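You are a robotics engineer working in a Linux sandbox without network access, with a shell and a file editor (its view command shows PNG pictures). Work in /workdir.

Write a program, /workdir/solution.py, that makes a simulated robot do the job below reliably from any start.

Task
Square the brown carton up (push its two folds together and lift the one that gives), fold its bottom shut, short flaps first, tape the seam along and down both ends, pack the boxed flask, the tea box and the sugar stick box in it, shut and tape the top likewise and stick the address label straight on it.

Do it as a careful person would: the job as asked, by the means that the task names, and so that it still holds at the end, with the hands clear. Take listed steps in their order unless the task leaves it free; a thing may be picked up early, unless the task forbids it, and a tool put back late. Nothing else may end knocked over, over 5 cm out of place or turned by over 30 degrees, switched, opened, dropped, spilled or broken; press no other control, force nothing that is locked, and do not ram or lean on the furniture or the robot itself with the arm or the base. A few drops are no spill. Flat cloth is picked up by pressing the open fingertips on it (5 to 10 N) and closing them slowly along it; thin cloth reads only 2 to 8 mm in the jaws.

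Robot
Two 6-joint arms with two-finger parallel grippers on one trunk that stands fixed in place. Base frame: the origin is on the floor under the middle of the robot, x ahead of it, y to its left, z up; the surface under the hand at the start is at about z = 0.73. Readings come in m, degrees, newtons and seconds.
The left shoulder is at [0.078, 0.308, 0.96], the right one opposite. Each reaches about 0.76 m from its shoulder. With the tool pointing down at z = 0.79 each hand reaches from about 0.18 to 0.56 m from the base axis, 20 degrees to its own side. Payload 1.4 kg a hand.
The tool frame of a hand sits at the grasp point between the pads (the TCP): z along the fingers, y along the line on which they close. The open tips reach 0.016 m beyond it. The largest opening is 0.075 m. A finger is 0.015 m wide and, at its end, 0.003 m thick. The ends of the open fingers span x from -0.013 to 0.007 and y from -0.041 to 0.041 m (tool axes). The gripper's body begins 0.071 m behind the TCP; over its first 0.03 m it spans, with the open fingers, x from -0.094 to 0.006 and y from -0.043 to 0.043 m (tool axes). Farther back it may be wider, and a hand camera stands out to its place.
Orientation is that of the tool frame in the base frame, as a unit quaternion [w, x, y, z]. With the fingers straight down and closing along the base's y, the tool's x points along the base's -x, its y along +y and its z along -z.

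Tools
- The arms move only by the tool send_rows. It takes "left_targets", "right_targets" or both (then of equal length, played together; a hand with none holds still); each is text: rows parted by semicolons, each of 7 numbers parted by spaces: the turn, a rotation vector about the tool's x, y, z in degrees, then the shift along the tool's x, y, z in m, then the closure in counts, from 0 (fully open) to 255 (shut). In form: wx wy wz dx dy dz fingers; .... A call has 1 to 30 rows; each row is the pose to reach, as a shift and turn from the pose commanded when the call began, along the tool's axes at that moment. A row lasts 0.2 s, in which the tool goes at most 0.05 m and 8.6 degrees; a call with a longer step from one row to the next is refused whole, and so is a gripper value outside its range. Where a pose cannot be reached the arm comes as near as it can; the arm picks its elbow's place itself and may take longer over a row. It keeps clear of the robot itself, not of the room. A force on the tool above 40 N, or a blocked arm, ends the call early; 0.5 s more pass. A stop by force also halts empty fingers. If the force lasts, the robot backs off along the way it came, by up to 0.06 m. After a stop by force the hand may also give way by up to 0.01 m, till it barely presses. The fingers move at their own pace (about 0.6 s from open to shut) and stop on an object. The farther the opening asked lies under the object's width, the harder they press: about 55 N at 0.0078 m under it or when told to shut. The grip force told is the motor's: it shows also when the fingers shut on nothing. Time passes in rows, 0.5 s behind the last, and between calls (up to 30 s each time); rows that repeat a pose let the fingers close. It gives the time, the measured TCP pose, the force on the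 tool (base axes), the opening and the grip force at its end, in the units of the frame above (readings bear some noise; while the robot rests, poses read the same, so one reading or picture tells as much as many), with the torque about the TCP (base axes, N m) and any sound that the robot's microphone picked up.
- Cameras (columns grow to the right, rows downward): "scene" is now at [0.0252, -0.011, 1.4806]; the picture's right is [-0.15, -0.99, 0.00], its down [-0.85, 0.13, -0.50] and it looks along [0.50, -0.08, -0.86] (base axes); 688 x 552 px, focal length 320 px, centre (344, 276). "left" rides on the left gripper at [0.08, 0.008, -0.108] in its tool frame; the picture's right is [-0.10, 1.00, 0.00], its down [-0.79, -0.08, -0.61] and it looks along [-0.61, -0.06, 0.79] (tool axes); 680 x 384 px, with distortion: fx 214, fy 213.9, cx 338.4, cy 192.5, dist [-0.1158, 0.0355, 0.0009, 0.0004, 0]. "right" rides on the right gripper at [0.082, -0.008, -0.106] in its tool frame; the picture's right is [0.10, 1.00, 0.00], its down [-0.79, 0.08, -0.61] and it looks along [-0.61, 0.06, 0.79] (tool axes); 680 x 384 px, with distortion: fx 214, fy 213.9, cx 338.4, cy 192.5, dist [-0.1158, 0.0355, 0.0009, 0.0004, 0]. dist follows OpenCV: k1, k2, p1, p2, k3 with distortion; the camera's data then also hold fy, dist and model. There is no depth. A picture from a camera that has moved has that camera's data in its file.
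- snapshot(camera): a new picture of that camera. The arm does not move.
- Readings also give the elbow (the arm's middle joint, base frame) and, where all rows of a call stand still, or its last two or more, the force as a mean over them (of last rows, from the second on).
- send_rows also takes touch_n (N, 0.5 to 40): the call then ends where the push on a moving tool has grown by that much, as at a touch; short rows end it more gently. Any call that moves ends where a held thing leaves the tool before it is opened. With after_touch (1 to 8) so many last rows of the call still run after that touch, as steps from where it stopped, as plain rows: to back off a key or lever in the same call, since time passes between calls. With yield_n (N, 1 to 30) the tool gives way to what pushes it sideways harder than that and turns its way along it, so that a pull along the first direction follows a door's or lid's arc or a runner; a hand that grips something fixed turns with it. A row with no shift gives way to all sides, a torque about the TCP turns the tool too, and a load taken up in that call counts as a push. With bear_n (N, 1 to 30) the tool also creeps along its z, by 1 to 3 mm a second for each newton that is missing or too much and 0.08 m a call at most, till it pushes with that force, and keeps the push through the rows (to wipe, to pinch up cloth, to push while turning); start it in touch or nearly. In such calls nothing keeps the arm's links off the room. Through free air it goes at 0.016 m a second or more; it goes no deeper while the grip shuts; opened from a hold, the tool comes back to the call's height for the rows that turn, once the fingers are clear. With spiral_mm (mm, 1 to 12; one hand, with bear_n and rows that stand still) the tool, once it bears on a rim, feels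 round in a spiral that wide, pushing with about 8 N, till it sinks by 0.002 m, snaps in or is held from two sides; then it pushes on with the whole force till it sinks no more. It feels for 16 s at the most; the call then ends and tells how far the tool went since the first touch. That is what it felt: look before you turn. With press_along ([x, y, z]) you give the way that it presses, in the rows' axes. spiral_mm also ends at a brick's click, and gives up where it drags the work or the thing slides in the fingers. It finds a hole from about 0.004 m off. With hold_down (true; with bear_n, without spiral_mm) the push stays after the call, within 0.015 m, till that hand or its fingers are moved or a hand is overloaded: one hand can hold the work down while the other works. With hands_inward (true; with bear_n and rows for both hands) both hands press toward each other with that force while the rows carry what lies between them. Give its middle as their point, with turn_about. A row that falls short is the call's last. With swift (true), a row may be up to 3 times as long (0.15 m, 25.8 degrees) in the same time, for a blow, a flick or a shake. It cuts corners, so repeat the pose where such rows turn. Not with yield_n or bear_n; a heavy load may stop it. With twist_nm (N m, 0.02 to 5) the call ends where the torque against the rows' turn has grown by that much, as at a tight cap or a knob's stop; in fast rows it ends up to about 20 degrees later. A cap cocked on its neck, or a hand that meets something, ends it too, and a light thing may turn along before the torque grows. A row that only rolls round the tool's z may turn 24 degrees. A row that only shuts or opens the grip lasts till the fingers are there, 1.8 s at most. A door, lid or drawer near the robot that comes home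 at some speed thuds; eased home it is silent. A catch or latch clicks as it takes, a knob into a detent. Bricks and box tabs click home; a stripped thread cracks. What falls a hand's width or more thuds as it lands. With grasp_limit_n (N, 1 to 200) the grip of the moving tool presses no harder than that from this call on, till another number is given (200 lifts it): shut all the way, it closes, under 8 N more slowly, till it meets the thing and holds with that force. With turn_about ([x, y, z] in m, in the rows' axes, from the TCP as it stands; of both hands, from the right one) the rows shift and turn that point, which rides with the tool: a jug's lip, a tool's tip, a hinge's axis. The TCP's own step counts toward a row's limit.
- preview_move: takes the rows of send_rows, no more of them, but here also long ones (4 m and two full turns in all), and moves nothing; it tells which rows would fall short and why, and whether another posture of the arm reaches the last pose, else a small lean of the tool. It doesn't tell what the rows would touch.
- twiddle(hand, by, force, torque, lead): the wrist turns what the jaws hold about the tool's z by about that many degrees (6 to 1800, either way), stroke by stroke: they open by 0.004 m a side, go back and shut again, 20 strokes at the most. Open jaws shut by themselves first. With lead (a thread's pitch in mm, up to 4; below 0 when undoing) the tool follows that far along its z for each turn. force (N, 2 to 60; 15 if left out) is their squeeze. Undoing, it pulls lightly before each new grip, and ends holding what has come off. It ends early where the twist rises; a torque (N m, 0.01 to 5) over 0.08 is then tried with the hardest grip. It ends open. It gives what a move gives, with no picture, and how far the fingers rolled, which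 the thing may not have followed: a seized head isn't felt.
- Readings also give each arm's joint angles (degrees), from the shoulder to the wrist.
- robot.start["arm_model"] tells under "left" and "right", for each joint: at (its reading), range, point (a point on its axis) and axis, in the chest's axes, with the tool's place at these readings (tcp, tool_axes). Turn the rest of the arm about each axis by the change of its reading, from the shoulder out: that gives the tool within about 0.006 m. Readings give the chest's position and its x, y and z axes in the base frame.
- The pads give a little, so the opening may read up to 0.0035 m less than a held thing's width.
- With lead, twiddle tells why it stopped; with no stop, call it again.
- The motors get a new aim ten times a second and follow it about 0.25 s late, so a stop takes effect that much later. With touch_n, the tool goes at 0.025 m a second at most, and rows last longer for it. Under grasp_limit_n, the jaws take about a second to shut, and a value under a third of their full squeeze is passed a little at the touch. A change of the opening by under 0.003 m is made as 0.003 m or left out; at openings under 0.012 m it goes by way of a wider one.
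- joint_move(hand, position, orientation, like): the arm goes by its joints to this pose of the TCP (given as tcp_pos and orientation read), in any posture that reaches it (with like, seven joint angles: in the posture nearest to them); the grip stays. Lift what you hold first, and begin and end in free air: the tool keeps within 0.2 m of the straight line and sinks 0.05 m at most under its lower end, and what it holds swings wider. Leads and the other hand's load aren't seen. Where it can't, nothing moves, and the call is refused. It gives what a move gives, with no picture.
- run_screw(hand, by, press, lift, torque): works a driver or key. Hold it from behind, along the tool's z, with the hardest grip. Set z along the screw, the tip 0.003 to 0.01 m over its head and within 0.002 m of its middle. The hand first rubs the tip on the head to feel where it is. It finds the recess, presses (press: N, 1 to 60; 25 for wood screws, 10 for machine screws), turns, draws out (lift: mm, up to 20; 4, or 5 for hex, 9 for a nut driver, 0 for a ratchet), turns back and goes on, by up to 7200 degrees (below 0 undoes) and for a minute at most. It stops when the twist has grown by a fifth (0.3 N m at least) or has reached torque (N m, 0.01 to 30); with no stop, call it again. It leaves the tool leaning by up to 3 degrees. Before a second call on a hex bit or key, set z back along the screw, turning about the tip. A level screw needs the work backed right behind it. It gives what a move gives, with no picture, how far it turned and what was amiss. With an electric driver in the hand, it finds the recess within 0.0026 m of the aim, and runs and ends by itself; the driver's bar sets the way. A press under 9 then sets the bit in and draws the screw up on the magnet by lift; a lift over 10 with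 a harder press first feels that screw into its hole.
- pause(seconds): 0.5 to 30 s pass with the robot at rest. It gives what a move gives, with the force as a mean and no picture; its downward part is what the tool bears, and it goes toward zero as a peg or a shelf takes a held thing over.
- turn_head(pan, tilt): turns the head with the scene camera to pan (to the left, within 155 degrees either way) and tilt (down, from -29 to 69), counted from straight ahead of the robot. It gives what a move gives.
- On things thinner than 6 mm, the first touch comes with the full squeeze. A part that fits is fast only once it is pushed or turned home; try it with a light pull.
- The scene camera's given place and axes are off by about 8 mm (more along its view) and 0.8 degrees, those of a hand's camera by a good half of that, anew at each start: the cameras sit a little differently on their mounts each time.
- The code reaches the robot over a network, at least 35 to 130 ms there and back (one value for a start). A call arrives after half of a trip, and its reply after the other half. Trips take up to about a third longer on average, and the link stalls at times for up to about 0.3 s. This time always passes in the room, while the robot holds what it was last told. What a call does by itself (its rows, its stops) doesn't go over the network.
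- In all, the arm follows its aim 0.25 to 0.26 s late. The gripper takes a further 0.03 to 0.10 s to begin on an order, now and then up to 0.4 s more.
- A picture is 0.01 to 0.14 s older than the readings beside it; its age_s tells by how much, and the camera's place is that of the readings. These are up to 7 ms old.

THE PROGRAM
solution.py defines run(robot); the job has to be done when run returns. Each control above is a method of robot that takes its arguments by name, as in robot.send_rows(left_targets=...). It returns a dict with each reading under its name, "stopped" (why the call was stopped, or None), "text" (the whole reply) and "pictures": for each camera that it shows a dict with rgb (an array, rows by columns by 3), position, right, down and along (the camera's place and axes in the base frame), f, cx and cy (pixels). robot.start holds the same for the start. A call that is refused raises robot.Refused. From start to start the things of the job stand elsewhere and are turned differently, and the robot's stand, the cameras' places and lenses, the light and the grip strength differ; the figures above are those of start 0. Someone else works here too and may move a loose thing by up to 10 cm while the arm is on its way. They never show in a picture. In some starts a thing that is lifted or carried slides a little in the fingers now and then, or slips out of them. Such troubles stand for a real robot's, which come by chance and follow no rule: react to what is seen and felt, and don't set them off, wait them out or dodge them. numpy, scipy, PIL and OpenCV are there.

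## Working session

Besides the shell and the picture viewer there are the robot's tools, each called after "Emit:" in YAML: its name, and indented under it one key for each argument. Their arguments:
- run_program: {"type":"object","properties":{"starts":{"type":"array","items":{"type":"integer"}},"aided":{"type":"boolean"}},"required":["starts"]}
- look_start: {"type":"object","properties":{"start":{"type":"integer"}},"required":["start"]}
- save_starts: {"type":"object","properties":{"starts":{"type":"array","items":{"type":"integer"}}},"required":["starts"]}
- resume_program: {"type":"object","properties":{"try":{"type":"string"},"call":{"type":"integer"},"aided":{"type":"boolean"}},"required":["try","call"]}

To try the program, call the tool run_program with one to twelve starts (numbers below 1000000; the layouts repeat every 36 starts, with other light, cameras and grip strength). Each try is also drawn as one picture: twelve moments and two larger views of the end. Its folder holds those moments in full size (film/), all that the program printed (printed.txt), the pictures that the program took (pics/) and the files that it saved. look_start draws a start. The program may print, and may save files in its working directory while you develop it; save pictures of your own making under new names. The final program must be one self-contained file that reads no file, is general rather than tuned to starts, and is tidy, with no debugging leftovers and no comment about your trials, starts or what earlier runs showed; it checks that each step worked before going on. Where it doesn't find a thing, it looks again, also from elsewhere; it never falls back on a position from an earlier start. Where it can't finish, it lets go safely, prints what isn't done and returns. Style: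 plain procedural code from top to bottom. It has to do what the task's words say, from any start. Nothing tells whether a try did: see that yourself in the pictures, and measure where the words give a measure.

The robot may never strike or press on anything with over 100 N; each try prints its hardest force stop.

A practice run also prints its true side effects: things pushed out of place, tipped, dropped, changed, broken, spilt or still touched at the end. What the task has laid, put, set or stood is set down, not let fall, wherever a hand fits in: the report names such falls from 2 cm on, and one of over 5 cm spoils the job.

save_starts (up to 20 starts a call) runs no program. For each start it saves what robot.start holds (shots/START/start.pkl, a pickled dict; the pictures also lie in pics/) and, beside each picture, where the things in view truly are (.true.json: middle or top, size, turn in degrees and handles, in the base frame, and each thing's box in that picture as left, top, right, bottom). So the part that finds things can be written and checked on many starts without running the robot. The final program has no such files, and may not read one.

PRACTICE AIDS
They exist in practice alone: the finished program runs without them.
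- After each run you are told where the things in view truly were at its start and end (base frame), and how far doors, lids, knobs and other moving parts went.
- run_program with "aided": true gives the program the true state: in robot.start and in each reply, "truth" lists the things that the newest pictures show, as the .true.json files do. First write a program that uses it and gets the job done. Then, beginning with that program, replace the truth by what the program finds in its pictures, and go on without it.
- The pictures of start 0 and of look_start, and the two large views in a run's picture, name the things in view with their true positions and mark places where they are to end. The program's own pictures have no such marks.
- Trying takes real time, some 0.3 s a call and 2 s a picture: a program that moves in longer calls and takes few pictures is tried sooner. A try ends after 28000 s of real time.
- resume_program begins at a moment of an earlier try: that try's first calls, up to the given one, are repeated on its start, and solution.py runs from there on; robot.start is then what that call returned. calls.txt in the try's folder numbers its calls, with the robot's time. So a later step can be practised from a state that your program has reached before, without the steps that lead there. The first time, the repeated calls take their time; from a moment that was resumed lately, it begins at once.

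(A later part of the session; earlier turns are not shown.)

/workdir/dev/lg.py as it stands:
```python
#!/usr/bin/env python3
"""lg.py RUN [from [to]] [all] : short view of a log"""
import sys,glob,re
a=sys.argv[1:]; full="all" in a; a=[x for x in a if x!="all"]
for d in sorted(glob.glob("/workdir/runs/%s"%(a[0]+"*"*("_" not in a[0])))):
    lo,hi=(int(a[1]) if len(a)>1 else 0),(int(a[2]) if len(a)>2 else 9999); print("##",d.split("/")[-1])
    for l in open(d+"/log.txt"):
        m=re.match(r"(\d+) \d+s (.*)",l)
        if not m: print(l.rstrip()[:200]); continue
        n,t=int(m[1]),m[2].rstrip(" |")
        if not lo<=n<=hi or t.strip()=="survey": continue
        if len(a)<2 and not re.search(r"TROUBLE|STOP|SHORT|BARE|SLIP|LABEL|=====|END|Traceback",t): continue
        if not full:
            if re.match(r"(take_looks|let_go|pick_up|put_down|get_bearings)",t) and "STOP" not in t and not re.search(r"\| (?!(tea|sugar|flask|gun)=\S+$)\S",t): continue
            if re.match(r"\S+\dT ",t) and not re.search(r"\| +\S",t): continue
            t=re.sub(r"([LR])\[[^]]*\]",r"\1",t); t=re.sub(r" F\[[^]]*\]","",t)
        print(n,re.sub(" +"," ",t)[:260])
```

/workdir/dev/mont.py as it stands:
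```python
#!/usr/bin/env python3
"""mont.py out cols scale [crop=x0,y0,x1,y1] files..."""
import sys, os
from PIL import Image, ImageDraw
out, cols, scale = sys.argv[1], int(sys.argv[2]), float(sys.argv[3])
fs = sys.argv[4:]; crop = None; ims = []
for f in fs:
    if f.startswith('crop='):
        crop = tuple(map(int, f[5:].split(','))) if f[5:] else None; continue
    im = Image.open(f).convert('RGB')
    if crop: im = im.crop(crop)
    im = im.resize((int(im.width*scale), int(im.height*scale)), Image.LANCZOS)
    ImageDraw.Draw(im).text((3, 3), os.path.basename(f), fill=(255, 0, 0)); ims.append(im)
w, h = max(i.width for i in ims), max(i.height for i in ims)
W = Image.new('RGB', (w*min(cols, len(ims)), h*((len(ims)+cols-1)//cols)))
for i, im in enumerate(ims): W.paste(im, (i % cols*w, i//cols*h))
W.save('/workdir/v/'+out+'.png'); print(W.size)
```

```bash
cd /workdir && python3 dev/lg.py 145_start205 312 430 all | grep -v "stand_back\|BARE\|missing_tape\|carton \|plan "
```

```text
## 145_start205
312 let_go:1199 |R[501,-410,822] e[3,0,0] r0 F[3,-2,-2] o20.0
315 ===== 3 shut and tape the bottom real 698s
317  survey [gun 0.78 [670,-541] 157]
324 lead_gun:1255T |R[543,-430,840] e[-3,3,4] r0 F[3,-1,1] o74.7
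325 lead_gun:1256 |R[548,-433,801] e[-1,1,4] r0 F[0,0,1] o74.7
326 lead_gun:1258 |R[561,-438,755] e[0,1,-4] r0 F[-6,1,2] o74.7
327 lead_gun:1259 |R[562,-438,754] e[1,1,-5] r0 F[-1,1,0] o38.2
328 lead_gun:1260 |R[499,-426,753] e[0,0,0] r0 F[0,1,0] o22.3 | gun=[665,-519,759,168,0] STOP stopped in row 8 (right hand): the held thing left the tool; the commanded pose is now the measured one
330 let_go:1199 |R[478,-419,824] e[-2,-1,-5] r1 F[1,-1,-2] o37.5
333 ===== 3 shut and tape the bottom real 733s
335  survey [gun 0.76 [658,-515] 165]
342 lead_gun:1255T |R[514,-427,838] e[-3,-1,2] r0 F[-1,1,0] o75.0
343 lead_gun:1256 |R[521,-428,801] e[1,-1,5] r0 F[1,0,1] o75.0
344 lead_gun:1258 |R[530,-429,757] e[-3,1,-2] r0 F[-6,0,2] o75.0
345 lead_gun:1259 |R[533,-430,756] e[-1,0,-3] r1 F[2,-2,0] o37.0 | gun=[670,-508,759,169,1]
346 lead_gun:1260 |R[492,-426,751] e[0,0,0] r0 F[-4,1,0] o11.7 | gun=[667,-488,759,178,0] STOP stopped in row 5 (right hand): the held thing left the tool; the commanded pose is now the measured one
348 let_go:1199 |R[471,-419,825] e[-1,2,-3] r0 F[0,0,-1] o26.2
351 ===== 3 shut and tape the bottom real 764s
353  survey [gun 0.58 [662,-484] 166]
360 lead_gun:1255T |R[521,-397,837] e[-1,2,1] r0 F[-1,0,1] o75.0
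361 lead_gun:1256 |R[527,-399,800] e[1,0,3] r0 F[3,0,1] o75.0
362 lead_gun:1258 |R[536,-402,765] e[-3,0,6] r0 F[-4,0,4] o74.7 | gun=[672,-490,759,177,0]
363 lead_gun:1259 |R[536,-403,759] e[-3,-1,0] r1 F[1,0,1] o23.9 | gun=[675,-487,759,169,0]
364 lead_gun:1260 |R[477,-406,754] e[0,0,0] r0 F[0,0,1] o0.0 | gun=[660,-482,759,173,0] STOP stopped in row 8 (right hand): the held thing left the tool; the commanded pose is now the measured one
366 let_go:1199 |R[457,-402,827] e[0,-1,-4] r0 F[1,-1,-1] o15.0
369 ===== 3 shut and tape the bottom real 799s
371  survey [gun 0.71 [653,-479] 165]
378 lead_gun:1255T |R[513,-392,838] e[0,-1,2] r0 F[2,-1,0] o75.0
379 lead_gun:1256 |R[519,-393,800] e[3,-1,3] r1 F[0,0,1] o75.0
380 lead_gun:1258 |R[526,-394,758] e[-4,1,-1] r0 F[-3,0,1] o75.0
381 lead_gun:1259 |R[527,-395,757] e[-3,0,-2] r1 F[1,0,0] o37.5 | gun=[662,-477,759,168,1]
382 lead_gun:1260 |R[484,-396,753] e[0,0,0] r0 F[0,-1,-2] o19.1 | gun=[653,-476,759,169,0] leaflet=[757,-233,863,-77,0] STOP stopped in row 6 (right hand): the held thing left the tool; the commanded pose is now the measured one
384 let_go:1199 |R[465,-391,827] e[0,0,-3] r0 F[2,0,-2] o34.0
387 ===== 3 shut and tape the bottom real 831s
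389  survey [gun 0.74 [645,-474] 165]
396 lead_gun:1255T |R[504,-380,837] e[-1,1,1] r0 F[2,-2,0] o74.7
397 lead_gun:1256 |R[511,-381,800] e[2,1,3] r0 F[-3,-1,1] o74.7
398 lead_gun:1258 |R[518,-386,756] e[-4,0,-3] r0 F[-5,2,2] o74.7
399 lead_gun:1259 |R[520,-387,757] e[-2,-1,-2] r1 F[1,-1,1] o38.0 | gun=[653,-473,759,165,0]
400 lead_gun:1260 |R[472,-391,753] e[0,0,0] r0 F[-1,0,0] o16.8 | gun=[647,-473,759,168,0] STOP stopped in row 5 (right hand): the held thing left the tool; the commanded pose is now the measured one
402 let_go:1199 |R[453,-387,827] e[1,-1,-3] r0 F[-1,1,0] o31.7
405 ===== 3 shut and tape the bottom real 863s
414 lead_gun:1255T |R[496,-375,840] e[-2,3,4] r0 F[2,-1,1] o74.7
415 lead_gun:1256 |R[501,-378,799] e[0,0,3] r0 F[-4,1,1] o74.7
416 lead_gun:1258 |R[513,-381,758] e[-2,1,-1] r1 F[0,0,1] o74.7
417 lead_gun:1259 |R[513,-382,757] e[-2,0,-2] r1 F[-2,0,1] o38.0 | gun=[648,-471,759,164,0]
418 lead_gun:1260 |R[479,-386,755] e[0,0,0] r0 F[4,-2,-1] o24.2 | STOP stopped in row 4 (right hand): the held thing left the tool; the commanded pose is now the measured one
420 let_go:1199 |R[458,-381,828] e[-1,0,-3] r1 F[-2,1,-2] o38.9
422 END real 893s
```

```bash
cd /workdir && ls runs/145_start205/dbg | tail -75 | tr '\n' ' '; python3 dev/mont.py a 3 1.0 runs/145_start205/dbg/272_* runs/145_start205/dbg/287_* runs/145_start205/dbg/293_* runs/145_start205/dbg/311_* runs/145_start205/dbg/329_* runs/145_start205/dbg/365_*
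```

```text
look_160.pkl look_161.pkl look_162.pkl look_163.pkl look_165.pkl look_170.pkl look_172.pkl look_178.pkl look_179.pkl look_182.pkl look_191.pkl look_194.pkl look_206.pkl look_213.pkl look_219.pkl look_224.pkl look_226.pkl look_231.pkl look_233.pkl look_279.pkl look_280.pkl look_281.pkl look_282.pkl look_283.pkl look_285.pkl look_287.pkl look_297.pkl look_298.pkl look_299.pkl look_300.pkl look_301.pkl look_303.pkl look_305.pkl look_315.pkl look_316.pkl look_317.pkl look_318.pkl look_319.pkl look_321.pkl look_323.pkl look_333.pkl look_334.pkl look_335.pkl look_336.pkl look_337.pkl look_339.pkl look_341.pkl look_351.pkl look_352.pkl look_353.pkl look_354.pkl look_355.pkl look_357.pkl look_359.pkl look_369.pkl look_370.pkl look_371.pkl look_372.pkl look_373.pkl look_375.pkl look_377.pkl look_387.pkl look_388.pkl look_389.pkl look_390.pkl look_391.pkl look_393.pkl look_395.pkl look_405.pkl look_406.pkl look_407.pkl look_408.pkl look_409.pkl look_411.pkl look_413.pkl (2064, 1104)
```

```bash
cd /workdir && cat src/8_plan.py src/9_run.py
```

```text
# ---------------------------------------------------------------- where the work is done

def clear(thing, things, overhang):
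    """How well a footprint keeps off the things and on the table, on the scale of `ease`."""
    corners = posed([block(0, thing[2])], *thing[0][:2], thing[1])[0]
    near, left = STATE["edges"]
    return min(corners[:, 0].min() - near + overhang, left - corners[:, 1].max() + overhang, *[gap(thing, other) for other in things]) / 0.02


def choose(stage, x, y, yaw, turns, *ratings, span=0.12, step=0.02):
    """Plans a stage at the place near a nominal one whose worst rating is best. A place chosen before is preferred."""
    steps = np.arange(-span, span + 0.001, step)
    options = [(np.hypot(dx, dy) / 0.4 + abs(more) / 100, (on_table(x + dx, y + dy), yaw + more)) for dx in steps for dy in steps for more in turns]
    if stage in PLAN:
        options.append((np.hypot(*(PLAN[stage][0][:2] - (x, y))) / 0.4 - 0.3, PLAN[stage]))
    score = -np.inf
    for cost, place in sorted(options, key=lambda option: option[0]):
        value = 0.8
        for rating in ratings:
            if value - cost > score:
                value = min(value, rating(place))
        if value - cost > score:
            PLAN[stage], score = place, value - cost
    return PLAN[stage]


def carton_for_packing():
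    return carton_at("upright", THINGS["carton"] if STATE["form"] == "upright" else PLAN["pack"])


def make_plan():
    """Chooses the places, given the things that stay where they are. Returns the footprints that the boxes have to keep off."""
    fixed, zones = obstacles(*BOXES, "flat", "carton", "gun"), []
    centre, yaw, _ = STATE["gun place"]
    back = choose("gun back", *centre[:2], yaw, (0, -9, 9, -17, 17), lambda place: gun_grasp(place, place, fixed)[0] + 0.4, span=0.02)
    choose("gun", 0.42, -0.5, 65, (0, -10, 10, -20), lambda place: clear((*place, (0.2, 0.1, 0.06)), fixed, 0.015),
           lambda place: grasp_ease("right", FOR_TAPING, place, fixed), lambda place: gun_grasp(back, place, fixed)[0] + 0.4)
    near = fixed + [(*PLAN["gun"], (0.307, 0.125, 0.058))]

    def stands(place, overhang=0.07):
        return clear(carton_at("upright", place), fixed, overhang)

    for form in ("upright",) if "bottom taped" in DONE else ("upright", "bottom up"):
        shut = choose("shut " + form, 0.455, -0.15, 5, (0, -7, 7), stands, lambda place: folding_ease(on_rim(form, place), near))
        tape = choose("tape " + form, 0.46, -0.13, 60, (0, -5, 7, 14), stands, lambda place: stands(blend(shut, place, 0.5)),
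                      lambda place: taping_ease(on_rim(form, place), fixed),
                      lambda place: 1 if form == "upright" else tumbling_ease(place, place, HIGH_HOLD, near))
        if form == "bottom up":
            zones += [carton_at(form, blend(shut, tape, part)) for part in (0, 0.5, 1)]
    pack = choose("pack", 0.44, -0.08, 50, (0, -15, 15), lambda place: stands(place, 0.09), lambda place: packing_ease(place, fixed),
                  lambda place: pinching_ease(on_rim("upright", place), near),
                  lambda place: standing_ease("on end", place, (place[0], place[1] - 90), near, 3)[0])
    tipped = (pack[0], pack[1] - 90)
    zones.append(carton_for_packing())
    if STATE["form"] not in ("on end", "upright"):
        centre, yaw = (THINGS["carton"] if "bottom taped" in DONE else PLAN["tape bottom up"])[:2]
        PLAN.pop("lift", None)
        start = choose("lift", *centre[:2], yaw, (0, -7, -14), stands, lambda place: 0.3 + tumbling_ease(place, place, LOW_HOLD, near), span=0.1)
        on_end = choose("on end", 0.43, -0.11, 0, (0, -10, -20), lambda place: clear(carton_at("on end", place), fixed, 0.07),
                        lambda place: 0.4 + min(clear(part, fixed, 0.15) for part in swept(start, place) + trail("on end", place, tipped)),
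                        lambda place: tumbling_ease(start, place, TIPPING[1:] + ((90, 0.05, 0.03),), near),
                        lambda place: min(standing_ease("on end", (place[0] + off * X, place[1]), tipped, near)[0] for off in (-0.035, 0.02)))
        zones += [carton_at("bottom up", start), carton_at("on end", on_end), *swept(start, on_end), *trail("on end", on_end, tipped)]
    if "flat" in THINGS:
        flat, around = THINGS["flat"], obstacles(*BOXES, "flat")

        def turnable(spot, yaw):
            return turning_ease(((spot, flat[1]), (spot, yaw)), around) + 0.3

        centre, yaw = choose("square", *flat[0][:2], flat[1], [0] + [yaw - flat[1] for yaw in range(-15, 21, 5)], *squaring_ratings(around),
                             lambda place: 1 if abs(place[1] - flat[1]) < 5 else max(turnable(*place), 0.5), span=0.16)
        spot = choose("turn", *centre[:2], yaw, (0,), lambda place: clear((*place, flat[2]), around, 0.16),
                      lambda place: min(turnable(*place), turnable(place[0] + 0.02 * (X - Y), yaw)))[0]
        zones += [flat, squaring_zone((centre, yaw)), (centre + (SPAN / 2 + 0.07) * heading(yaw + 90), yaw, (0.2, 0.14, 0.1))]
        if abs(yaw - flat[1]) > 5 and turning_ease((flat, (centre, yaw)), around) < 0:
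            zones += [(spot, turned, flat[2]) for turned in (flat[1], yaw)]
    if "top taped" in DONE:
        centre, yaw, _ = THINGS["carton"]
        choose("label", *centre[:2], yaw, (0,), stands, lambda place: labelling_ease(place, fixed), span=0.16)
    return zones


def parked(name, things, zones):
    """How well a box keeps out of the way and lies ready for packing."""
    others = [thing for other, thing in things.items() if other not in (name, "flat", "carton")]
    room_left = min(clear(things[name], zones + others, 0.025), 1)
    return room_left if room_left < 0 else min(room_left, packing_yaw(name, {**dict(enumerate(others)), name: things[name], "carton": carton_for_packing()})[0])


def shifting_grasp(name, goal, things):
    """The best hand, grasp and pair of yaws to take a box from where it lies to a goal."""
    others = [thing for other, thing in things.items() if other != name]
    options = []
    for hand in HANDS:
        for pitch, ahead in ((70, 0), (85, 0), (55, 0), (45, -0.03), (40, -0.04)):
            grasp = box_grasp(name, pitch, ahead)
            ends = [max((grasp_ease(hand, grasp, (place[0], yaw), others), yaw) for yaw in (wrap(place[1]), wrap(place[1] + 180)))
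                    for place in (things[name], goal)]
            options.append((min(ends[0][0], ends[1][0]), hand, grasp, ends[0][1], ends[1][1]))
            if options[-1][0] > 0.6:
                return options[-1]
    return max(options, key=lambda option: option[0])


def draw_nearer(name):
    """Draws a box that can't be grasped where it lies to a better spot, with shut fingertips pressed on its top."""
    (centre, yaw, size), things = THINGS[name], obstacles(name)
    outward = {hand: np.degrees(np.arctan2(*(centre - root(hand))[1::-1])) for hand in HANDS}

    def pressing(hand, pitch, shift, rise=0.0, push=(0, 0, 0)):
        R, tip = tool(outward[hand], pitch), centre + shift + (size[2] + 0.003 + rise) * Z
        return way(tip - R @ TIP, R, 0.0, push, tip)

    def rating(option):
        hand, pitch, shift = option
        there = {**THINGS, name: (centre + shift, yaw, size)}
        return min(ease(hand, [pressing(hand, pitch, part * shift, rise) for part in (0, 1) for rise in (0, 0.05)], things),
                   *[clear((centre + part * shift, yaw, size), things, 0.02) + 0.3 for part in (0.5, 1)],
                   max(packing_yaw(name, there)[0], shifting_grasp(name, there[name], there)[0] - 0.3))

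    hand, pitch, shift = max([(hand, pitch, -distance * heading(outward[hand] + aside)) for hand in HANDS for pitch in (70, 55, 40)
                              for distance in (0.06, 0.035, 0.09, 0.13) for aside in (0, -35, 35, -70, 70)], key=rating)
    rest(*[other for other in HANDS if other != hand])
    travel(hand, pressing(hand, pitch, 0, 0.05))
    move(hand, pressing(hand, pitch, 0, 0.015), speed=0.06)
    trim(hand)
    move(hand, pressing(hand, pitch, 0), pressing(hand, pitch, 0, 0, -5 * Z), speed=0.04)
    move(hand, *[pressing(hand, pitch, part * shift, 0, 2 * shift / np.linalg.norm(shift) - 5 * Z) for part in (0, 0.5, 1)], speed=0.05)
    THINGS[name], STATE["awkward"] = (centre + shift, yaw, size), None
    move(hand, pressing(hand, pitch, shift), pressing(hand, pitch, shift, 0.05), speed=0.08)
    rest(hand)
    survey(name)


def parking_moves(zones):
    """A few moves after which all boxes that lie on the table are well parked."""
    names = [name for name in BOXES if name in THINGS]
    near, left = STATE["edges"]
    chance, best, score = np.random.default_rng(0), [], min([parked(name, THINGS, zones) for name in names] + [1])
    for _ in range(60):
        if score > 0.25 - 0.15 * len(best):
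            break
        things, moves, worst = dict(THINGS), [], 1
        for name in chance.permutation(names):
            if parked(name, things, zones) < 0.3 or chance.random() < 0.2:
                spots = [(on_table(*chance.uniform((near + 0.04, 0.05), (0.6, min(left - 0.03, 0.42)))), chance.uniform(-100, 20), things[name][2]) for _ in range(80)]
                goal = max(spots, key=lambda spot: parked(name, {**things, name: spot}, zones) - apart(spot, things[name]))
                rating, *shift = shifting_grasp(name, goal, things)
                things[name], worst = goal, min(worst, rating + 0.3)
                moves.append((goal, *shift))
        value = min(worst, *[parked(name, things, zones) for name in names]) - 0.15 * len(moves)
        if value > score:
            best, score = moves, value
    return best


def prepare(*needed):
    """Looks at the table, plans the places and moves boxes that are in the way."""
    if "carton" in THINGS:
        find_carton()
    survey(*needed, *[name for name in BOXES if name not in DONE])
    for name in BOXES:
        if name in THINGS and STATE["form"] == "upright" and gap((THINGS[name][0], 0, (0, 0)), THINGS["carton"]) < 0:
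            del THINGS[name]
            DONE.add(name)
        elif name in THINGS and THINGS[name][2][2] > THINGS[name][2][0]:
            lay_flat(name)
        elif name in THINGS and (STATE["awkward"] == name or shifting_grasp(name, THINGS[name], {name: THINGS[name]})[0] < 0):
            draw_nearer(name)
    zones, boxes = make_plan(), [name for name in BOXES if name in THINGS]
    for _ in range(3):
        moves = parking_moves(zones)
        if not moves:
            return
        for goal, hand, grasp, yaw, goal_yaw in moves:
            rest(*[other for other in HANDS if other != hand])
            pick_up(hand, grasp, yaw)
            put_down(hand, (goal[0], goal_yaw))
        rest(*HANDS)
        survey(*[name for name in needed if name not in BOXES], *boxes)
        if min(parked(name, THINGS, zones) for name in boxes) > -0.3:
            return


# ---------------------------------------------------------------- the job

STEPS = [("find the things", get_bearings, lambda: "bearings" in DONE),
         ("square the carton", square_carton, lambda: STATE["form"] != "flat" and (STATE["form"] != "lying" or STATE["shear"] > -22)),
         ("stand it bottom up", stand_bottom_up, lambda: STATE["form"] not in ("flat", "lying")),
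         ("shut and tape the bottom", lambda: shut_and_tape("bottom"), lambda: "bottom taped" in DONE),
         ("lay it on its end", lay_on_end, lambda: STATE["form"] in ("on end", "upright")),
         ("stand it upright", stand_upright, lambda: STATE["form"] == "upright"),
         ("pack the flask", lambda: pack("flask"), lambda: "flask" in DONE),
         ("pack the tea", lambda: pack("tea"), lambda: "tea" in DONE),
         ("pack the sugar", lambda: pack("sugar"), lambda: "sugar" in DONE),
         ("shut and tape the top", lambda: shut_and_tape("top"), lambda: "top taped" in DONE),
         ("put the gun back", return_gun, lambda: "gun back" in DONE),
         ("stick the label on", stick_label, lambda: "label" in DONE)]
ATTEMPTS = 9


def begin(robot):
    for record in (STATE, THINGS, PLAN, DONE):
        record.clear()
    STATE.update({"robot": robot, "last": robot.start, "table colour": {}, "mount": {camera: np.zeros(6) for camera in ("scene", *HANDS)},
                  "form": "flat", "folds": OPEN, "bent": np.zeros(4), "sealed": False, "strips": 0, "awkward": None})
    THINGS.update(unseen=(on_table(0.6, -0.2), 0, (0.8, 1.4, 0.08)), leaflet=(on_table(0.7, -0.2), 0, (0.2, 0.8, 0.27)))
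    for hand in HANDS:
        ARMS[hand] = {"offset": np.zeros(6), "shift": np.zeros(3), "trim": np.zeros(6), "held": [], "aim": read_pose(hand), "adrift": False}
        ARMS[hand].update(way=way(*read_pose(hand), WIDE), home=joints(hand))


def stand_back():
    """Frees both hands and takes them aside."""
    for action in (let_go, rest, let_go, rest):
        for hand in HANDS:
            try:
                if not at_rest(hand):
                    action(hand)
            except (Trouble, STATE["robot"].Refused) as trouble:
                print("Drawing the %s hand back: %s." % (hand, trouble))


def run(robot):
    begin(robot)
    attempts, upset = {name: 0 for name, _, _ in STEPS}, False
    while True:
        to_do = [(name, step) for name, step, done in STEPS if not done()]
        if not to_do:
            print("The carton is packed, taped and labelled.")
            return
        name, step = to_do[0]
        if step is return_gun and attempts[name] == ATTEMPTS:
            name, step = to_do[-1]
        if attempts[name] == ATTEMPTS:
            print("Not done: %s." % ", ".join(name for name, _ in to_do))
            return
        try:
            if upset and "bearings" in DONE:
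                recognise_carton()
            else:
                step()
                attempts[name] += 1
            upset = False
        except (Trouble, robot.Refused) as trouble:
            print("Trying to %s: %s." % (name, trouble))
            attempts[name] += 1
            upset = True
            stand_back()
```

View /workdir/v/a.png

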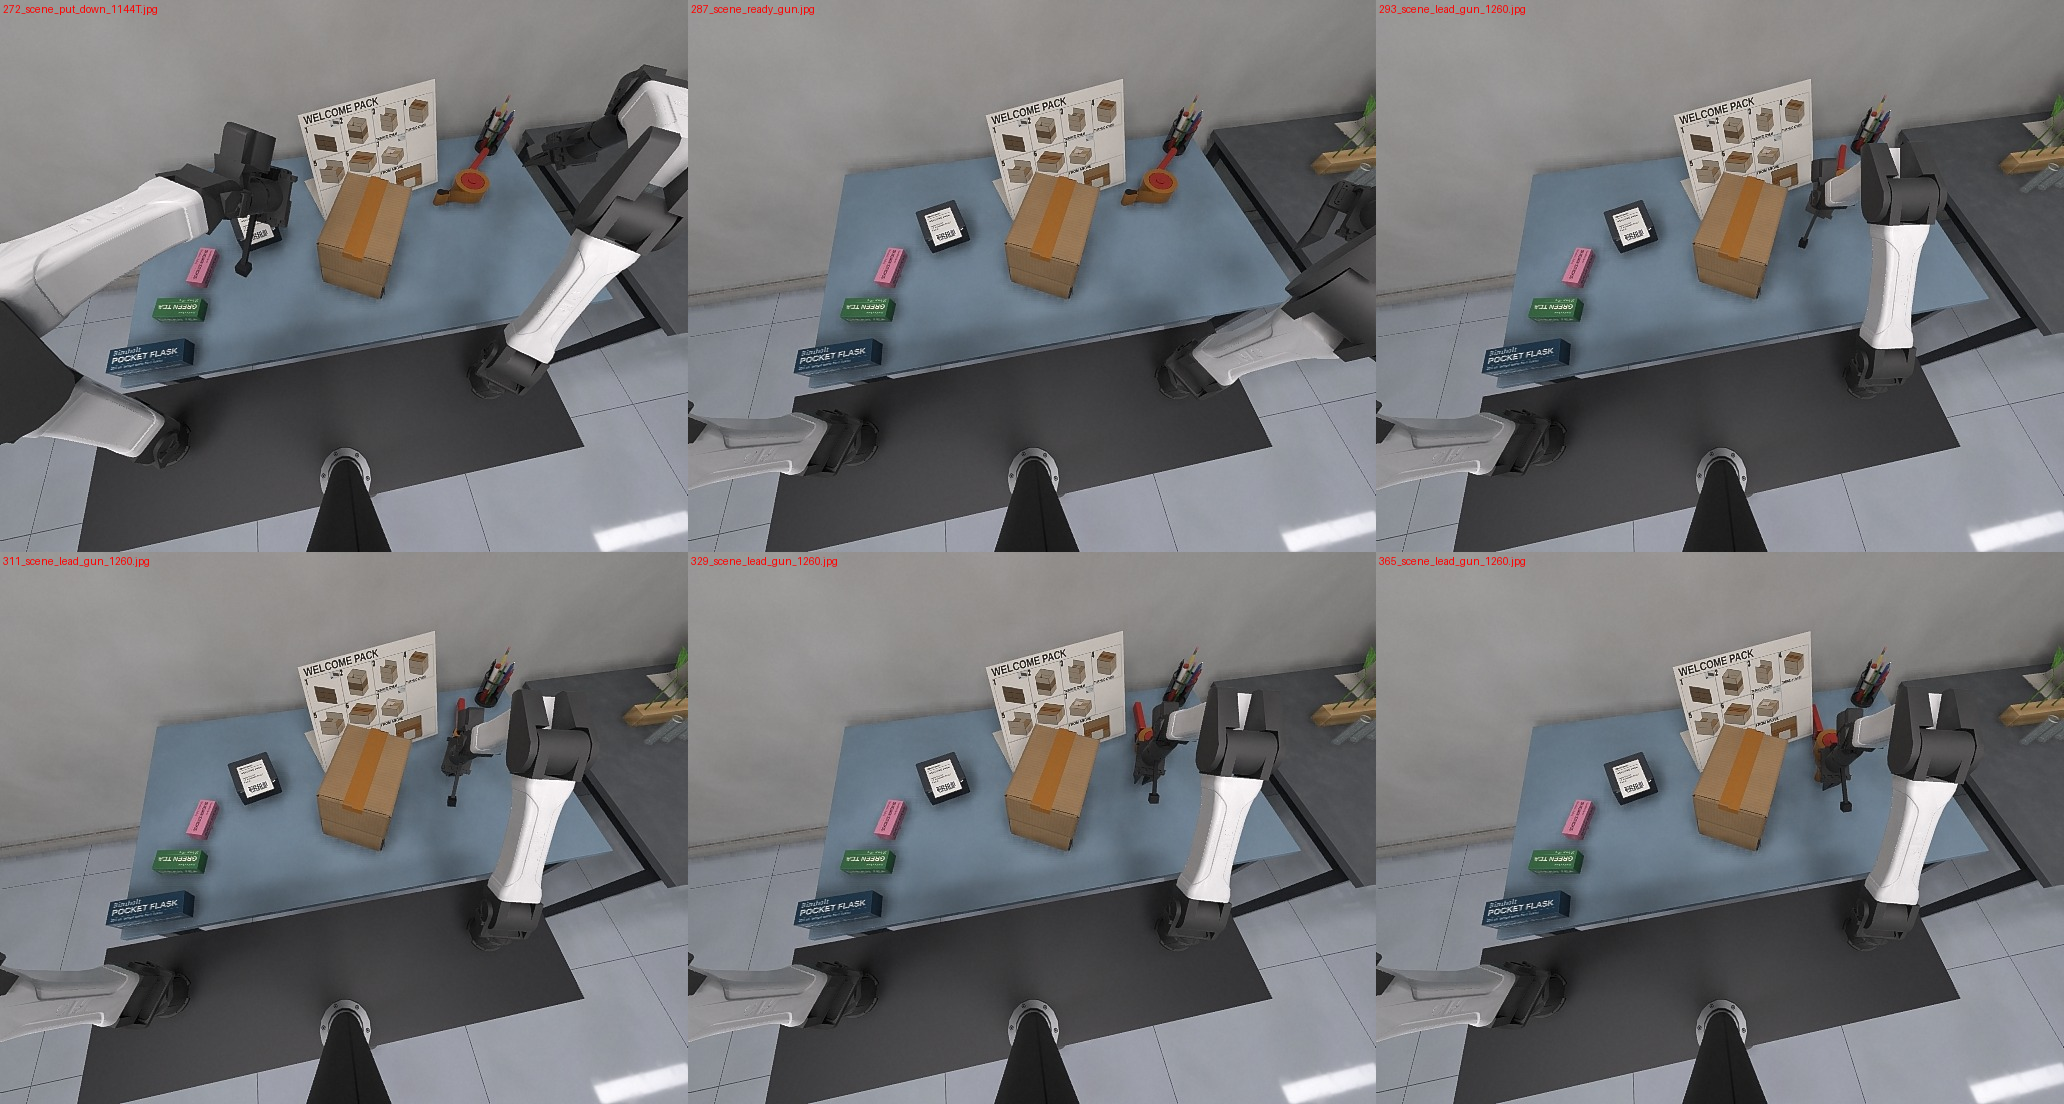

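```bash
cd /workdir && cat src/5_close.py
```

```text
# ---------------------------------------------------------------- folding the flaps

# A `box` is the middle of the standing carton's rim and its yaw. Places on it are counted along the seam toward the hand's
# own end, across it toward the far wall, and up from the rim.
LAST = 72  # the angle to which a pinched long flap is folded
HOLD = 19  # the force that keeps the flaps shut and the carton in place


def at_box(hand, box, place, toe, lean, spin=0, width=0.0, spot=(0.003, 0, 0.016), push=(0, 0, 0), twist=0.0):
    """The hand's `spot` at a place on the box; the tool points down, toed toward the middle and leant toward the far wall."""
    centre, yaw = box
    axes = np.column_stack([SIDE[hand] * heading(yaw + 90), heading(yaw), Z])
    R = turn(Z, yaw) @ turn(Y, -lean) @ turn(X, -SIDE[hand] * toe) @ tool(spin, 90)
    point = centre + axes @ place
    return way(point - R @ spot, R, width, axes @ push, point, -twist * heading(yaw + 90))


def on_short_flap(hand, box, up, width, pull=0.0):
    return at_box(hand, box, (0.1218, -0.01, up), 0, 35, 0, width, push=(pull, 0, 0))


def behind_short_flap(hand, box, angle, radius, push=0.0, off=0.004):
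    """The inner finger on the outside of a short flap that is folded by `angle`."""
    place = (0.1218 + off * cos(angle) - radius * sin(angle), -0.01, radius * cos(angle) + off * sin(angle) - 0.0045)
    return at_box(hand, box, place, 0, 35, 0, WIDE, (0.003, -SIDE[hand] * 0.0395, 0.016), (-push * cos(angle), 0, -push * sin(angle)))


def on_long_flap(box, side, angle, width=0.0, down=4.0, twist=0.45, out=0.0, rise=0.0):
    """The left hand pinching the end of the far (1) or near (-1) long flap, which is folded by `angle`."""
    place = (0.09 + out, side * (0.085 - 0.062 * sin(angle) + 0.002 * cos(angle)), 0.062 * cos(angle) + 0.002 * sin(angle) + rise)
    return at_box("left", box, place, 68 if side > 0 else 62, side * angle, -90, width, push=(0, 0, -down), twist=side * twist)


def edge_on(box, place, toe, lean, down=0.0, back=0.0):
    """The right hand with the long edge of its shut fingers underneath, along the seam."""
    return at_box("right", box, place, toe, lean, -90, spot=(-0.013, 0, 0.016), push=(0, -back, -down))


def on_far_flap(box, up, down=0.0):
    return edge_on(box, (0.01, 0.022, up), 32, np.interp(up, (0.02, 0.1), (0, 12)), down, 0.2 * down)


def across(box, up, down=0.0):
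    """The right hand's long edge across the seam."""
    R, seam = tool(box[1], 46), box[0] + (0.004 + up) * Z - 0.06 * heading(box[1] + 90)
    return way(seam + 0.035 * heading(box[1]) - R @ [-0.013, 0, 0.016], R, 0.0, -down * Z, seam)


def astride(box, up, down=0.0, out=0.0):
    """The left hand with a fingertip on each long flap. It pushes a little along the seam, too, which spares its wrist."""
    return at_box("left", box, (0.095 + out, 0, up), 30, 0, -90, 0.044, (0.007, 0, 0.016), (-down / 6, 0, -down))


def pinching_ease(box, things):
    return min(ease(hand, [on_short_flap(hand, box, 0.125, WIDE), on_short_flap(hand, box, 0.055, 0, 3)], things) for hand in HANDS)


def folding_ease(box, things):
    short = [[on_short_flap(hand, box, 0.125, WIDE), behind_short_flap(hand, box, 0, 0.11, 0, 0.02), behind_short_flap(hand, box, 115, 0.054, 7)] for hand in HANDS]
    left = [on_long_flap(box, 1, 0, 0.06, 0, 0, 0.06, 0.03), on_long_flap(box, 1, LAST), on_long_flap(box, -1, LAST)]
    right = [edge_on(box, (-0.058, -0.02, 0.12), 38, 15), edge_on(box, (-0.058, -0.036, -0.016), 38, 3, 5), on_far_flap(box, 0.006, 8)]
    return min(ease("left", short[0] + left, things), ease("right", short[1] + right, things))


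def bend(flaps, angle):
    """Notes how far flaps, by their numbers, have been folded at the most."""
    STATE["bent"][flaps] = np.maximum(STATE["bent"][flaps], angle)


def square_by_short_flaps(box, goal):
    """Pulls the carton square between both hands and sets it in place."""
    def pinch(box, *stage):
        return lambda hand: on_short_flap(hand, box, *stage)

    for hand in HANDS:
        travel(hand, pinch(box, 0.125, WIDE)(hand))
    confirm_carton()
    both(pinch(box, 0.11, WIDE), pinch(box, 0.055, WIDE), speed=0.08)
    for hand, inward in product(HANDS, (0.02, -0.02)):
        if lag(hand)[2] > 0.018:
            shifted = box[0] - SIDE[hand] * inward * heading(box[1] + 90), box[1]
            move(hand, *[pinch(place, up, WIDE)(hand) for place, up in ((box, 0.11), (shifted, 0.11), (shifted, 0.055))], speed=0.08)
    both(pinch(box, 0.055, 0), grasp_limit_n=15)
    check(all(opening(hand) > 0.0015 for hand in HANDS), "a short flap isn't in the jaws")
    both(*[pinch(blend(box, goal, part), 0.057, 0, 3) for part in (0.25, 0.5, 0.75, 1)], speed=0.07, spin=25)
    note_carton(STATE["form"], goal)
    both(pinch(goal, 0.057, 0), pinch(goal, 0.057, 0.04), pinch(goal, 0.057, 0.04), pinch(goal, 0.105, 0.04), speed=0.08)


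def fold_short_flaps():
    """Folds the short flaps past level, so that they stay mostly down."""
    form, box = STATE["form"], find_carton()

    def fold(*stage):
        return lambda hand: behind_short_flap(hand, box, *stage)

    if not STATE["bent"].any():
        if pinching_ease(box, obstacles("carton")) < -1:
            box = tow(PLAN["shut " + form])
        square_by_short_flaps(box, on_rim(form, PLAN["shut " + form]))
        box = on_rim(form, PLAN["shut " + form])
    else:
        for hand in HANDS:
            travel(hand, fold(0, 0.115, 0, 0.02)(hand))
    both(fold(0, 0.115, 0, 0.02), fold(0, 0.072, 0, 0.02), speed=0.1)
    bend([0, 2], 90)
    both(*[fold(angle, 0.068, 3) for angle in (0, 15, 30)], fold(45, 0.068, 3.5), fold(60, 0.063, 4), fold(75, 0.056, 5), fold(90, 0.052, 5), speed=0.06)
    both(fold(125 if form == "bottom up" else 115, 0.054, 7), speed=0.05)
    check(all(lag(hand)[2] < 0.025 for hand in HANDS), "a short flap doesn't go down")
    bend([0, 2], 118)
    both(fold(90, 0.052, 2), fold(60, 0.06), fold(18, 0.13), speed=0.08)
    note_carton(form, box, sprung_back())


def pinch_long_flap(box, side, angle, out=0.0):
    move("left", on_long_flap(box, side, angle, 0.06, 0, 0, 0.05, 0.01), on_long_flap(box, side, angle, 0.06, 0, 0, out), speed=0.08)
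    move("left", on_long_flap(box, side, angle, 0, 0, 0, out), grasp_limit_n=50)
    check(opening("left") > 0.0012, "a long flap isn't in the jaws")


def steer(box, goal, *hold):
    """Slides and turns the carton by its pinched near flap."""
    move("left", *[on_long_flap(blend(box, goal, part), -1, *hold) for part in np.linspace(0.1, 1, 10)], speed=0.06, spin=20)


def steer_back():
    """Takes a half-shut carton back to where its flaps are folded, if it stands elsewhere."""
    form, box, near = STATE["form"], find_carton(), sprung_back()[1]
    goal = on_rim(form, PLAN["shut " + form])
    if apart(box, goal) > 0.04:
        travel("left", on_long_flap(box, -1, near, 0.06, 0, 0, 0.06, 0.03))
        pinch_long_flap(box, -1, near, -0.005)
        steer(box, goal, near, 0, 1, 0, -0.005)
        note_carton(form, goal, sprung_back())
        move("left", *[on_long_flap(goal, -1, near, 0.03, 0, 0, out) for out in (0, 0, 0.06)], speed=0.08)
        rest("left")


def roll_long_flap(box, side, angles, out=0.0):
    move("left", *[on_long_flap(box, side, angle, 0, 2 if side < 0 and angle < 50 else 4, out=out) for angle in angles], speed=0.05, spin=20)
    bend([2 + side], angles[-1] - skew("left"))
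    check(skew("left") < 15, "a long flap doesn't go down")


def fold_long_flaps():
    """Rolls the far flap over the short ones while the right hand holds these down, then the near one. The left hand keeps hold of that."""
    form, box, (_, near, _, far) = STATE["form"], find_carton(), sprung_back()
    travel("left", on_long_flap(box, 1, far, 0.06, 0, 0, 0.06, 0.03))
    travel("right", edge_on(box, (-0.058, -0.02, 0.12), 38, 15) if near < 15 else edge_on(box, (0.01, -0.02, 0.12), 34, 12))
    confirm_carton()
    if near < 15:
        move("right", edge_on(box, (-0.05, -0.03, 0.08), 42, 6), edge_on(box, (-0.05, -0.036, 0.06), 46, 3), speed=0.08, grasp_limit_n=200)
        trim("right")
        move("right", edge_on(box, (-0.066, -0.036, 0.045), 48, 3), edge_on(box, (-0.066, -0.036, 0.01), 40, 3, 3),
             edge_on(box, (-0.058, -0.036, -0.016), 38, 3, 5), speed=0.05)
        check(lag("right")[2] < 0.015, "the short flaps don't go down")
    pinch_long_flap(box, 1, far)
    roll_long_flap(box, 1, np.linspace(far, 52, 5)[1:])
    untrim("right")
    if near < 15:
        move("right", edge_on(box, (-0.04, -0.036, 0.06), 38, 6), edge_on(box, (0.01, -0.02, 0.11), 34, 12), speed=0.08)
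    roll_long_flap(box, 1, (55, 64, LAST))
    move("right", on_far_flap(box, 0.1), on_far_flap(box, 0.04), speed=0.1)
    follow({"right": [on_far_flap(box, 0.022), on_far_flap(box, 0.016, 7)],
            "left": [on_long_flap(box, 1, LAST), on_long_flap(box, 1, LAST, 0, 1, 0.1)]}, speed=0.05)
    move("left", *[on_long_flap(box, 1, LAST, 0.014, 0, 0, out) for out in (0, 0, 0.06)], speed=0.08)
    move("right", on_far_flap(box, 0.006, 8), speed=0.05)
    bend([3], 90)
    box = find_carton((90, near, 90, 86))
    move("left", on_long_flap(box, 1, 0, 0.06, 0, 0, 0.06, 0.02), on_long_flap(box, -1, near, 0.06, 0, 0, 0.06, 0.01), speed=0.1)
    pinch_long_flap(box, -1, near, -0.005)
    roll_long_flap(box, -1, np.linspace(near, LAST, 7)[1:], -0.005)
    move("right", on_far_flap(box, 0.03, 2), edge_on(box, (0.1, 0, 0.13), 20, 25), speed=0.08)
    note_carton(form, box, (90, LAST, 90, 84))
    return box


def hold_shut(box):
    """Turns the carton by its near flap to where it is taped, and changes the left hand's hold to one on top of both flaps."""
    form = STATE["form"]
    goal = on_rim(form, PLAN["tape " + form])
    held = blend(box, goal, 1.07 if form == "upright" else 1)
    steer(box, held, LAST + 5, 0, 2)
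    note_carton(form, goal, (90, LAST, 90, 84))
    box = find_carton()
    travel("right", across(box, 0.09))
    move("right", across(box, 0.03), speed=0.08, grasp_limit_n=200)
    trim("right")
    follow({"right": [across(box, 0.02), across(box, 0.016, 8)],
            "left": [on_long_flap(held, -1, LAST), on_long_flap(held, -1, LAST, 0, 1, 0.1)]}, speed=0.06)
    move("left", *[on_long_flap(held, -1, LAST, 0.014, 0, 0, 0, 0.005)] * 2, on_long_flap(held, -1, LAST, 0.014, 0, 0, 0.045, 0.02), speed=0.08)
    move("right", across(box, 0, 13), speed=0.06)
    box = find_carton((90, 75, 90, 90))
    move("left", astride(box, 0.05, 0, 0.06), astride(box, 0.04), astride(box, 0.012), speed=0.1)
    follow({"left": [astride(box, 0.004), astride(box, 0.004, HOLD)], "right": [across(box, 0, 13), across(box, 0)]}, speed=0.05)
    bend([1], 90)
    untrim("right")
    move("right", across(box, 0.06), speed=0.1)
    rest("right")
    check(lag("left")[2] < 0.01, "the long flaps don't lie flat")
    return find_carton(SHUT)


# ---------------------------------------------------------------- taping

ROLLER = np.array([0.1415, -0.0505, 0.029])
WALL = 0.1355


def rolling(box, along, up, tilt, ahead=0.0, down=0.0, aside=0.0, grasp=FOR_TAPING):
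    """The gun upright with its roller over the seam, nose down but for `tilt`, pushing ahead along the seam and down."""
    centre, yaw = box
    forward_way = heading(yaw + 90)
    nose = -cos(tilt) * Z - sin(tilt) * forward_way
    axes = np.column_stack([nose, np.cross(-heading(yaw), nose), -heading(yaw)])
    roller = centre + along * forward_way + aside * heading(yaw) + (0.004 + up) * Z
    return holding(grasp, roller - axes @ ROLLER, axes, push=ahead * forward_way - down * Z, at=ROLLER)


def roller_on(box):
    """Where the roller is along the seam, beside it and over the shut flaps."""
    _, spot, grip = ARMS["right"]["grasp"]
    across, along, up = (point_of("right", (ROLLER - spot) @ grip) - box[0]) @ turn(Z, box[1])
    return along, across, up - 0.004


def steadying(box, up, down=0.0):
    """The left hand on the taped far flap, clear of the gun."""
    R, tip = tool(box[1] - 142, 43), box[0] + turn(Z, box[1]) @ [0.068, 0, 0.004 + up]
    return way(tip - R @ [0.006, 0, 0.016], R, 0.0, -down * Z, tip)


def steady(box):
    """Feels for the top with the left hand and presses on it as hard as that arm can."""
    move("left", steadying(box, 0.05), steadying(box, 0.015), speed=0.1)
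    move("left", steadying(box, 0, 3), speed=0.05)
    rise = lag("left")[2]
    try:
        move("left", steadying(box, rise, 12), speed=0.08)
    except Trouble:
        move("left", steadying(box, rise, 9), speed=0.05)


def beside(box):
    return at_box("left", box, (0.1, 0.15, 0.06), 45, 0, -90)


def taping_ease(box, things):
    gun = [rolling(box, *stage) for stage in ((-0.17, -0.04, 0), (-WALL, -0.06, 0, 6), (0.02, 0.012, 20, 1, 6), (WALL, -0.06, 45, -6),
                                              (WALL, -0.06, 25, -6), (0.14, 0.01, 45), (0.16, 0.04, 15))]
    left = [on_long_flap(box, -1, LAST + 5), on_long_flap(box, -1, LAST, 0.014, 0, 0, 0.045, 0.02), astride(box, 0.05, 0, 0.06),
            astride(box, 0.004, HOLD), beside(box), steadying(box, 0.05), steadying(box, 0, 12)]
    between = min(arms_apart(steadying(box, 0, 12), rolling(box, *stage)) for stage in ((0.1, 0.012, 42, 1, 6), (0.14, 0.01, 45, 1, 5)))
    return min(ease("right", gun, things, cover(FOR_TAPING)), ease("right", [across(box, 0.09), across(box, 0, 13)], things),
               ease("left", left, things), (between - 0.035) / 0.03)


def roll(box, *stages, speed=0.05):
    """Takes the roller through stages and steers it back toward the seam. Tells whether tape was heard to unwind."""
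    move("right", *[rolling(box, *stage, aside=STATE["aside"], grasp=ARMS["right"]["grasp"]) for stage in stages], speed=speed)
    STATE["aside"] = np.clip(STATE["aside"] - 0.6 * roller_on(box)[1], -0.015, 0.015)
    return "rip" in str(STATE["last"].get("heard"))


def note_slip():
    """Sees how the gun has slid and turned in the fingers, and allows for that from now on."""
    view, (p, R) = look(), pose("right")
    drawn = np.linalg.norm((view["colour"] - STATE["drawings"])[..., :2], axis=-1) < 0.12
    evidence = shape("gun", dict(view, hidden=drawn | view["hidden"] & (view["colour"][..., 2] < -0.8)))[1]
    parts = ROLL + 0.026 * Z, GUN[1] + 0.029 * Z

    def grasp(slip):
        return "gun", HANDLE + [slip[0], 0, slip[1]], turn(Y, slip[2]) @ FOR_TAPING[2]

    def model(slip):
        _, spot, grip = grasp(slip)
        return [p + (part - spot) @ grip @ R.T for part in parts]

    slip, match = locate(view, model, evidence, [np.zeros(3)], (0.002, 0.008, 3.5))
    if match > 0.5:
        ARMS["right"]["grasp"] = grasp(slip)
        check(abs(slip[2]) < 14, "the gun has slid too far in the fingers")


def meet_wall(box):
    """Presses the roller on the first end wall, no harder than the carton bears, and rolls it up a little.
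    Returns where that wall is, and the push."""
    heard, giving = [roll(box, (-WALL, -0.06, 0), speed=0.04)], 0.018 - WALL
    for push in (4, 5, 6):
        heard.append(roll(box, (-WALL, -0.06, 0, push), speed=0.04))
        wall = roller_on(box)[0]
        if wall > giving:
            push -= 120 * (wall + WALL)
            break
        giving = wall + 0.005
    heard.append(roll(box, (wall, -0.025, 2, max(push, 3), -1.5), speed=0.04))
    if not any(heard):
        roll(box, (-WALL, -0.04, 0), (-0.17, -0.04, 0))
        raise Trouble("the tape doesn't take hold")
    return roller_on(box)[0], np.clip(push, 3, 5)


def start_strip(box):
    """Takes the gun and sets it on the first end wall, while the left hand keeps the flaps shut."""
    for _ in range(4):
        try:
            pick_up("right", FOR_TAPING, THINGS["gun"][1])
            travel("right", rolling(box, -0.17, -0.04, 0))
            note_slip()
            move("right", rolling(box, -0.155, -0.06, 0, grasp=ARMS["right"]["grasp"]), speed=0.06)
            trim("right")
            STATE["aside"] = 0.0
            return meet_wall(box)
        except Trouble as trouble:
            print("Starting the strip: %s." % trouble)
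            move("left", astride(box, 0.004, HOLD))
            let_go("right")
            rest("right")
            ready_gun()
    raise Trouble("the strip can't be started")


def mount_edge(box, wall, push):
    """Pushes the roller up the first wall till it slips over the edge, and sets it on the flaps."""
    for up in np.arange(-0.005, 0.04, 0.005):
        roll(box, (wall, up, 5, push, -1.5), speed=0.04)
        if roller_on(box)[0] > wall + 0.014:
            break
    along, _, up = roller_on(box)
    along = max(along - 0.004, wall + 0.024)
    roll(box, (along, up, 8, 1, 1), (along, 0.012, 8, 0.5, 7), speed=0.06)
    return along


def run_strip(box, wall, push):
    """Rolls the strip on along the seam and down the other end wall, and cuts it."""
    along = mount_edge(box, wall, push)
    while along > wall - 0.01 and roller_on(box)[0] > wall + 0.02:
        along -= 0.006
        roll(box, (along, 0.012, 8, 0, 6))
    if roller_on(box)[2] < -0.005:
        roll(box, (wall, -0.025, 5), (wall, -0.025, 5, push))
        mount_edge(box, wall, push)
    roll(box, (-0.07, 0.012, 8, 1, 6))
    roll(box, (-0.035, 0.012, 8, 1, 7))
    check(roller_on(box)[2] > -0.012, "the roller isn't on the seam")
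    move("left", astride(box, 0.004), astride(box, 0.04, 0, 0.02), beside(box), speed=0.1)
    box, lead = (box[0] + max(wall + WALL - 0.005, 0) * heading(box[1] + 90), box[1]), 0.0
    for along, tilt in ((0.015, 20), (0.06, 32), (0.1, 42)):
        roll(box, (along - lead, 0.012, tilt, 1, 6), speed=0.06)
        lead += roller_on(box)[0] - along
    steady(box)
    end_strip(box, along - lead)
    untrim("right")
    move("left", steadying(box, 0), steadying(box, 0.04), beside(box), speed=0.1)


def end_strip(box, start):
    """Drops the roller over the last edge, rolls it up that wall nearly to the edge and down again, and cuts the tape."""
    for highest in (-0.019, -0.028):
        for along in np.arange(start + 0.01, 0.18, 0.01):
            if roller_on(box)[2] > -0.008:
                roll(box, (along, 0.01, 45, 1, 5))
        roll(box, (0.14, -0.04, 45), (WALL, -0.04, 45, -6))
        wall, _, height = roller_on(box)
        for up in np.arange(-0.034, 0, 0.006):
            if roller_on(box)[2] < highest:
                roll(box, (WALL, up, 45, -6), speed=0.04)
        if roller_on(box)[0] > wall - 0.005 and roller_on(box)[2] < -0.005:
            break
    low = np.clip(-0.1 - height, -0.075, -0.055)
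    roll(box, (WALL, low, 45, -6, 1), speed=0.04)
    roll(box, (WALL, low, 25, -6), speed=0.04)
    roll(box, (0.145, -0.055, 27), (0.16, -0.03, 25), speed=0.06)
    roll(box, (0.16, 0.04, 15), speed=0.06)


def bare_length(view, box, path):
    """How much of a path over the carton, given along the seam and up from the rim at every 2 mm, shows bare card."""
    points = box[0] + np.array([along * heading(box[1] + 90) + up * Z for along, up in path])
    red = np.array([map_coordinates(view["colour"][..., 0], project(view, points + aside * heading(box[1])).T[::-1], order=1)
                    for aside in (-0.01, 0, 0.01, -0.045, 0.045)])
    return 0.002 * ((red.min(0) > 0.75 * BROWN[0]) & (red[:3].mean(0) < red[3:].mean(0) + 0.055)).sum()


def before_first_wall(box):
    """A way from which the right hand's camera sees the end wall that faces away from the robot."""
    ways = [way(box[0] + turn(Z, box[1]) @ place, tool(box[1] + swing, pitch, roll), WIDE) for place, swing, pitch, roll in (
        ((0, -0.2, 0.04), 0, 20, 0), ((0, -0.2, 0.08), -15, 35, -45), ((-0.05, -0.23, 0.04), -15, 20, 0), ((-0.1, -0.2, 0.08), -15, 20, -45))]
    return max(ways, key=lambda option: ease("right", [option], obstacles()))


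def missing_tape():
    """How much of the seam and of the end walls' upper part is seen without tape."""
    box, down = find_carton(SHUT), np.arange(0, -0.04, -0.002)
    missing = bare_length(look(), box, [(along, 0.004) for along in np.arange(-0.135, 0.1235, 0.002)] + [(0.1235, up) for up in down])
    travel("right", before_first_wall(box))
    missing += bare_length(look("right"), box, [(-0.1235, up) for up in down])
    rest("right")
    return missing


def ready_gun():
    """Lays the gun so that it can be taken with the hand's camera toward its nose."""
    survey("gun")
    for _ in range(3):
        if STATE["attitude"] != ON_PLATE or grasp_ease("right", FOR_TAPING, THINGS["gun"], obstacles("gun")) < 0.3 or apart(THINGS["gun"], PLAN["gun"]) > 0.08:
            shift_gun(PLAN["gun"])


def hold_sealed():
    """Sets the left hand on flaps that a strip with gaps already holds."""
    form, yaw, things = STATE["form"], find_carton(SHUT)[1], obstacles("carton", "gun")
    PLAN["tape again"] = THINGS["carton"][:2]
    box = slide_to(choose("tape again", *PLAN["tape " + form][0][:2], yaw, (0,), lambda place: clear(carton_at(form, place), things, 0.07),
                          lambda place: taping_ease(on_rim(form, place), things)))
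    travel("left", astride(box, 0.04))
    move("left", astride(box, 0.004), astride(box, 0.004, HOLD), speed=0.06)
    return find_carton(SHUT)


def well_taped():
    return missing_tape() < (0.009 if STATE["strips"] < 4 else 0.025)


def shut_and_tape(end):
    prepare("gun")
    if not STATE["sealed"] or not well_taped():
        ready_gun()
        if STATE["bent"].max() < 100:
            fold_short_flaps()
        elif not STATE["sealed"]:
            steer_back()
        box = hold_sealed() if STATE["sealed"] else hold_shut(fold_long_flaps())
        wall, push = start_strip(box)
        STATE["strips"] += 1
        run_strip(box, wall, push)
        put_down("right", PLAN["gun"])
        rest(*HANDS)
        check(well_taped(), "the tape has a gap")
    DONE.add(end + " taped")
    if end == "bottom":
        STATE.update(bent=np.zeros(4), sealed=False, strips=0)


def return_gun():
    survey("gun")
    shift_gun(PLAN["gun back"])
    (centre, yaw, _), place = THINGS["gun"], STATE["gun place"]
    check(STATE["attitude"] == ON_PLATE and np.linalg.norm(centre - place[0]) < 0.042 and abs(wrap(yaw - place[1])) < 25, "the gun isn't back in its place")
    DONE.add("gun back")
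```

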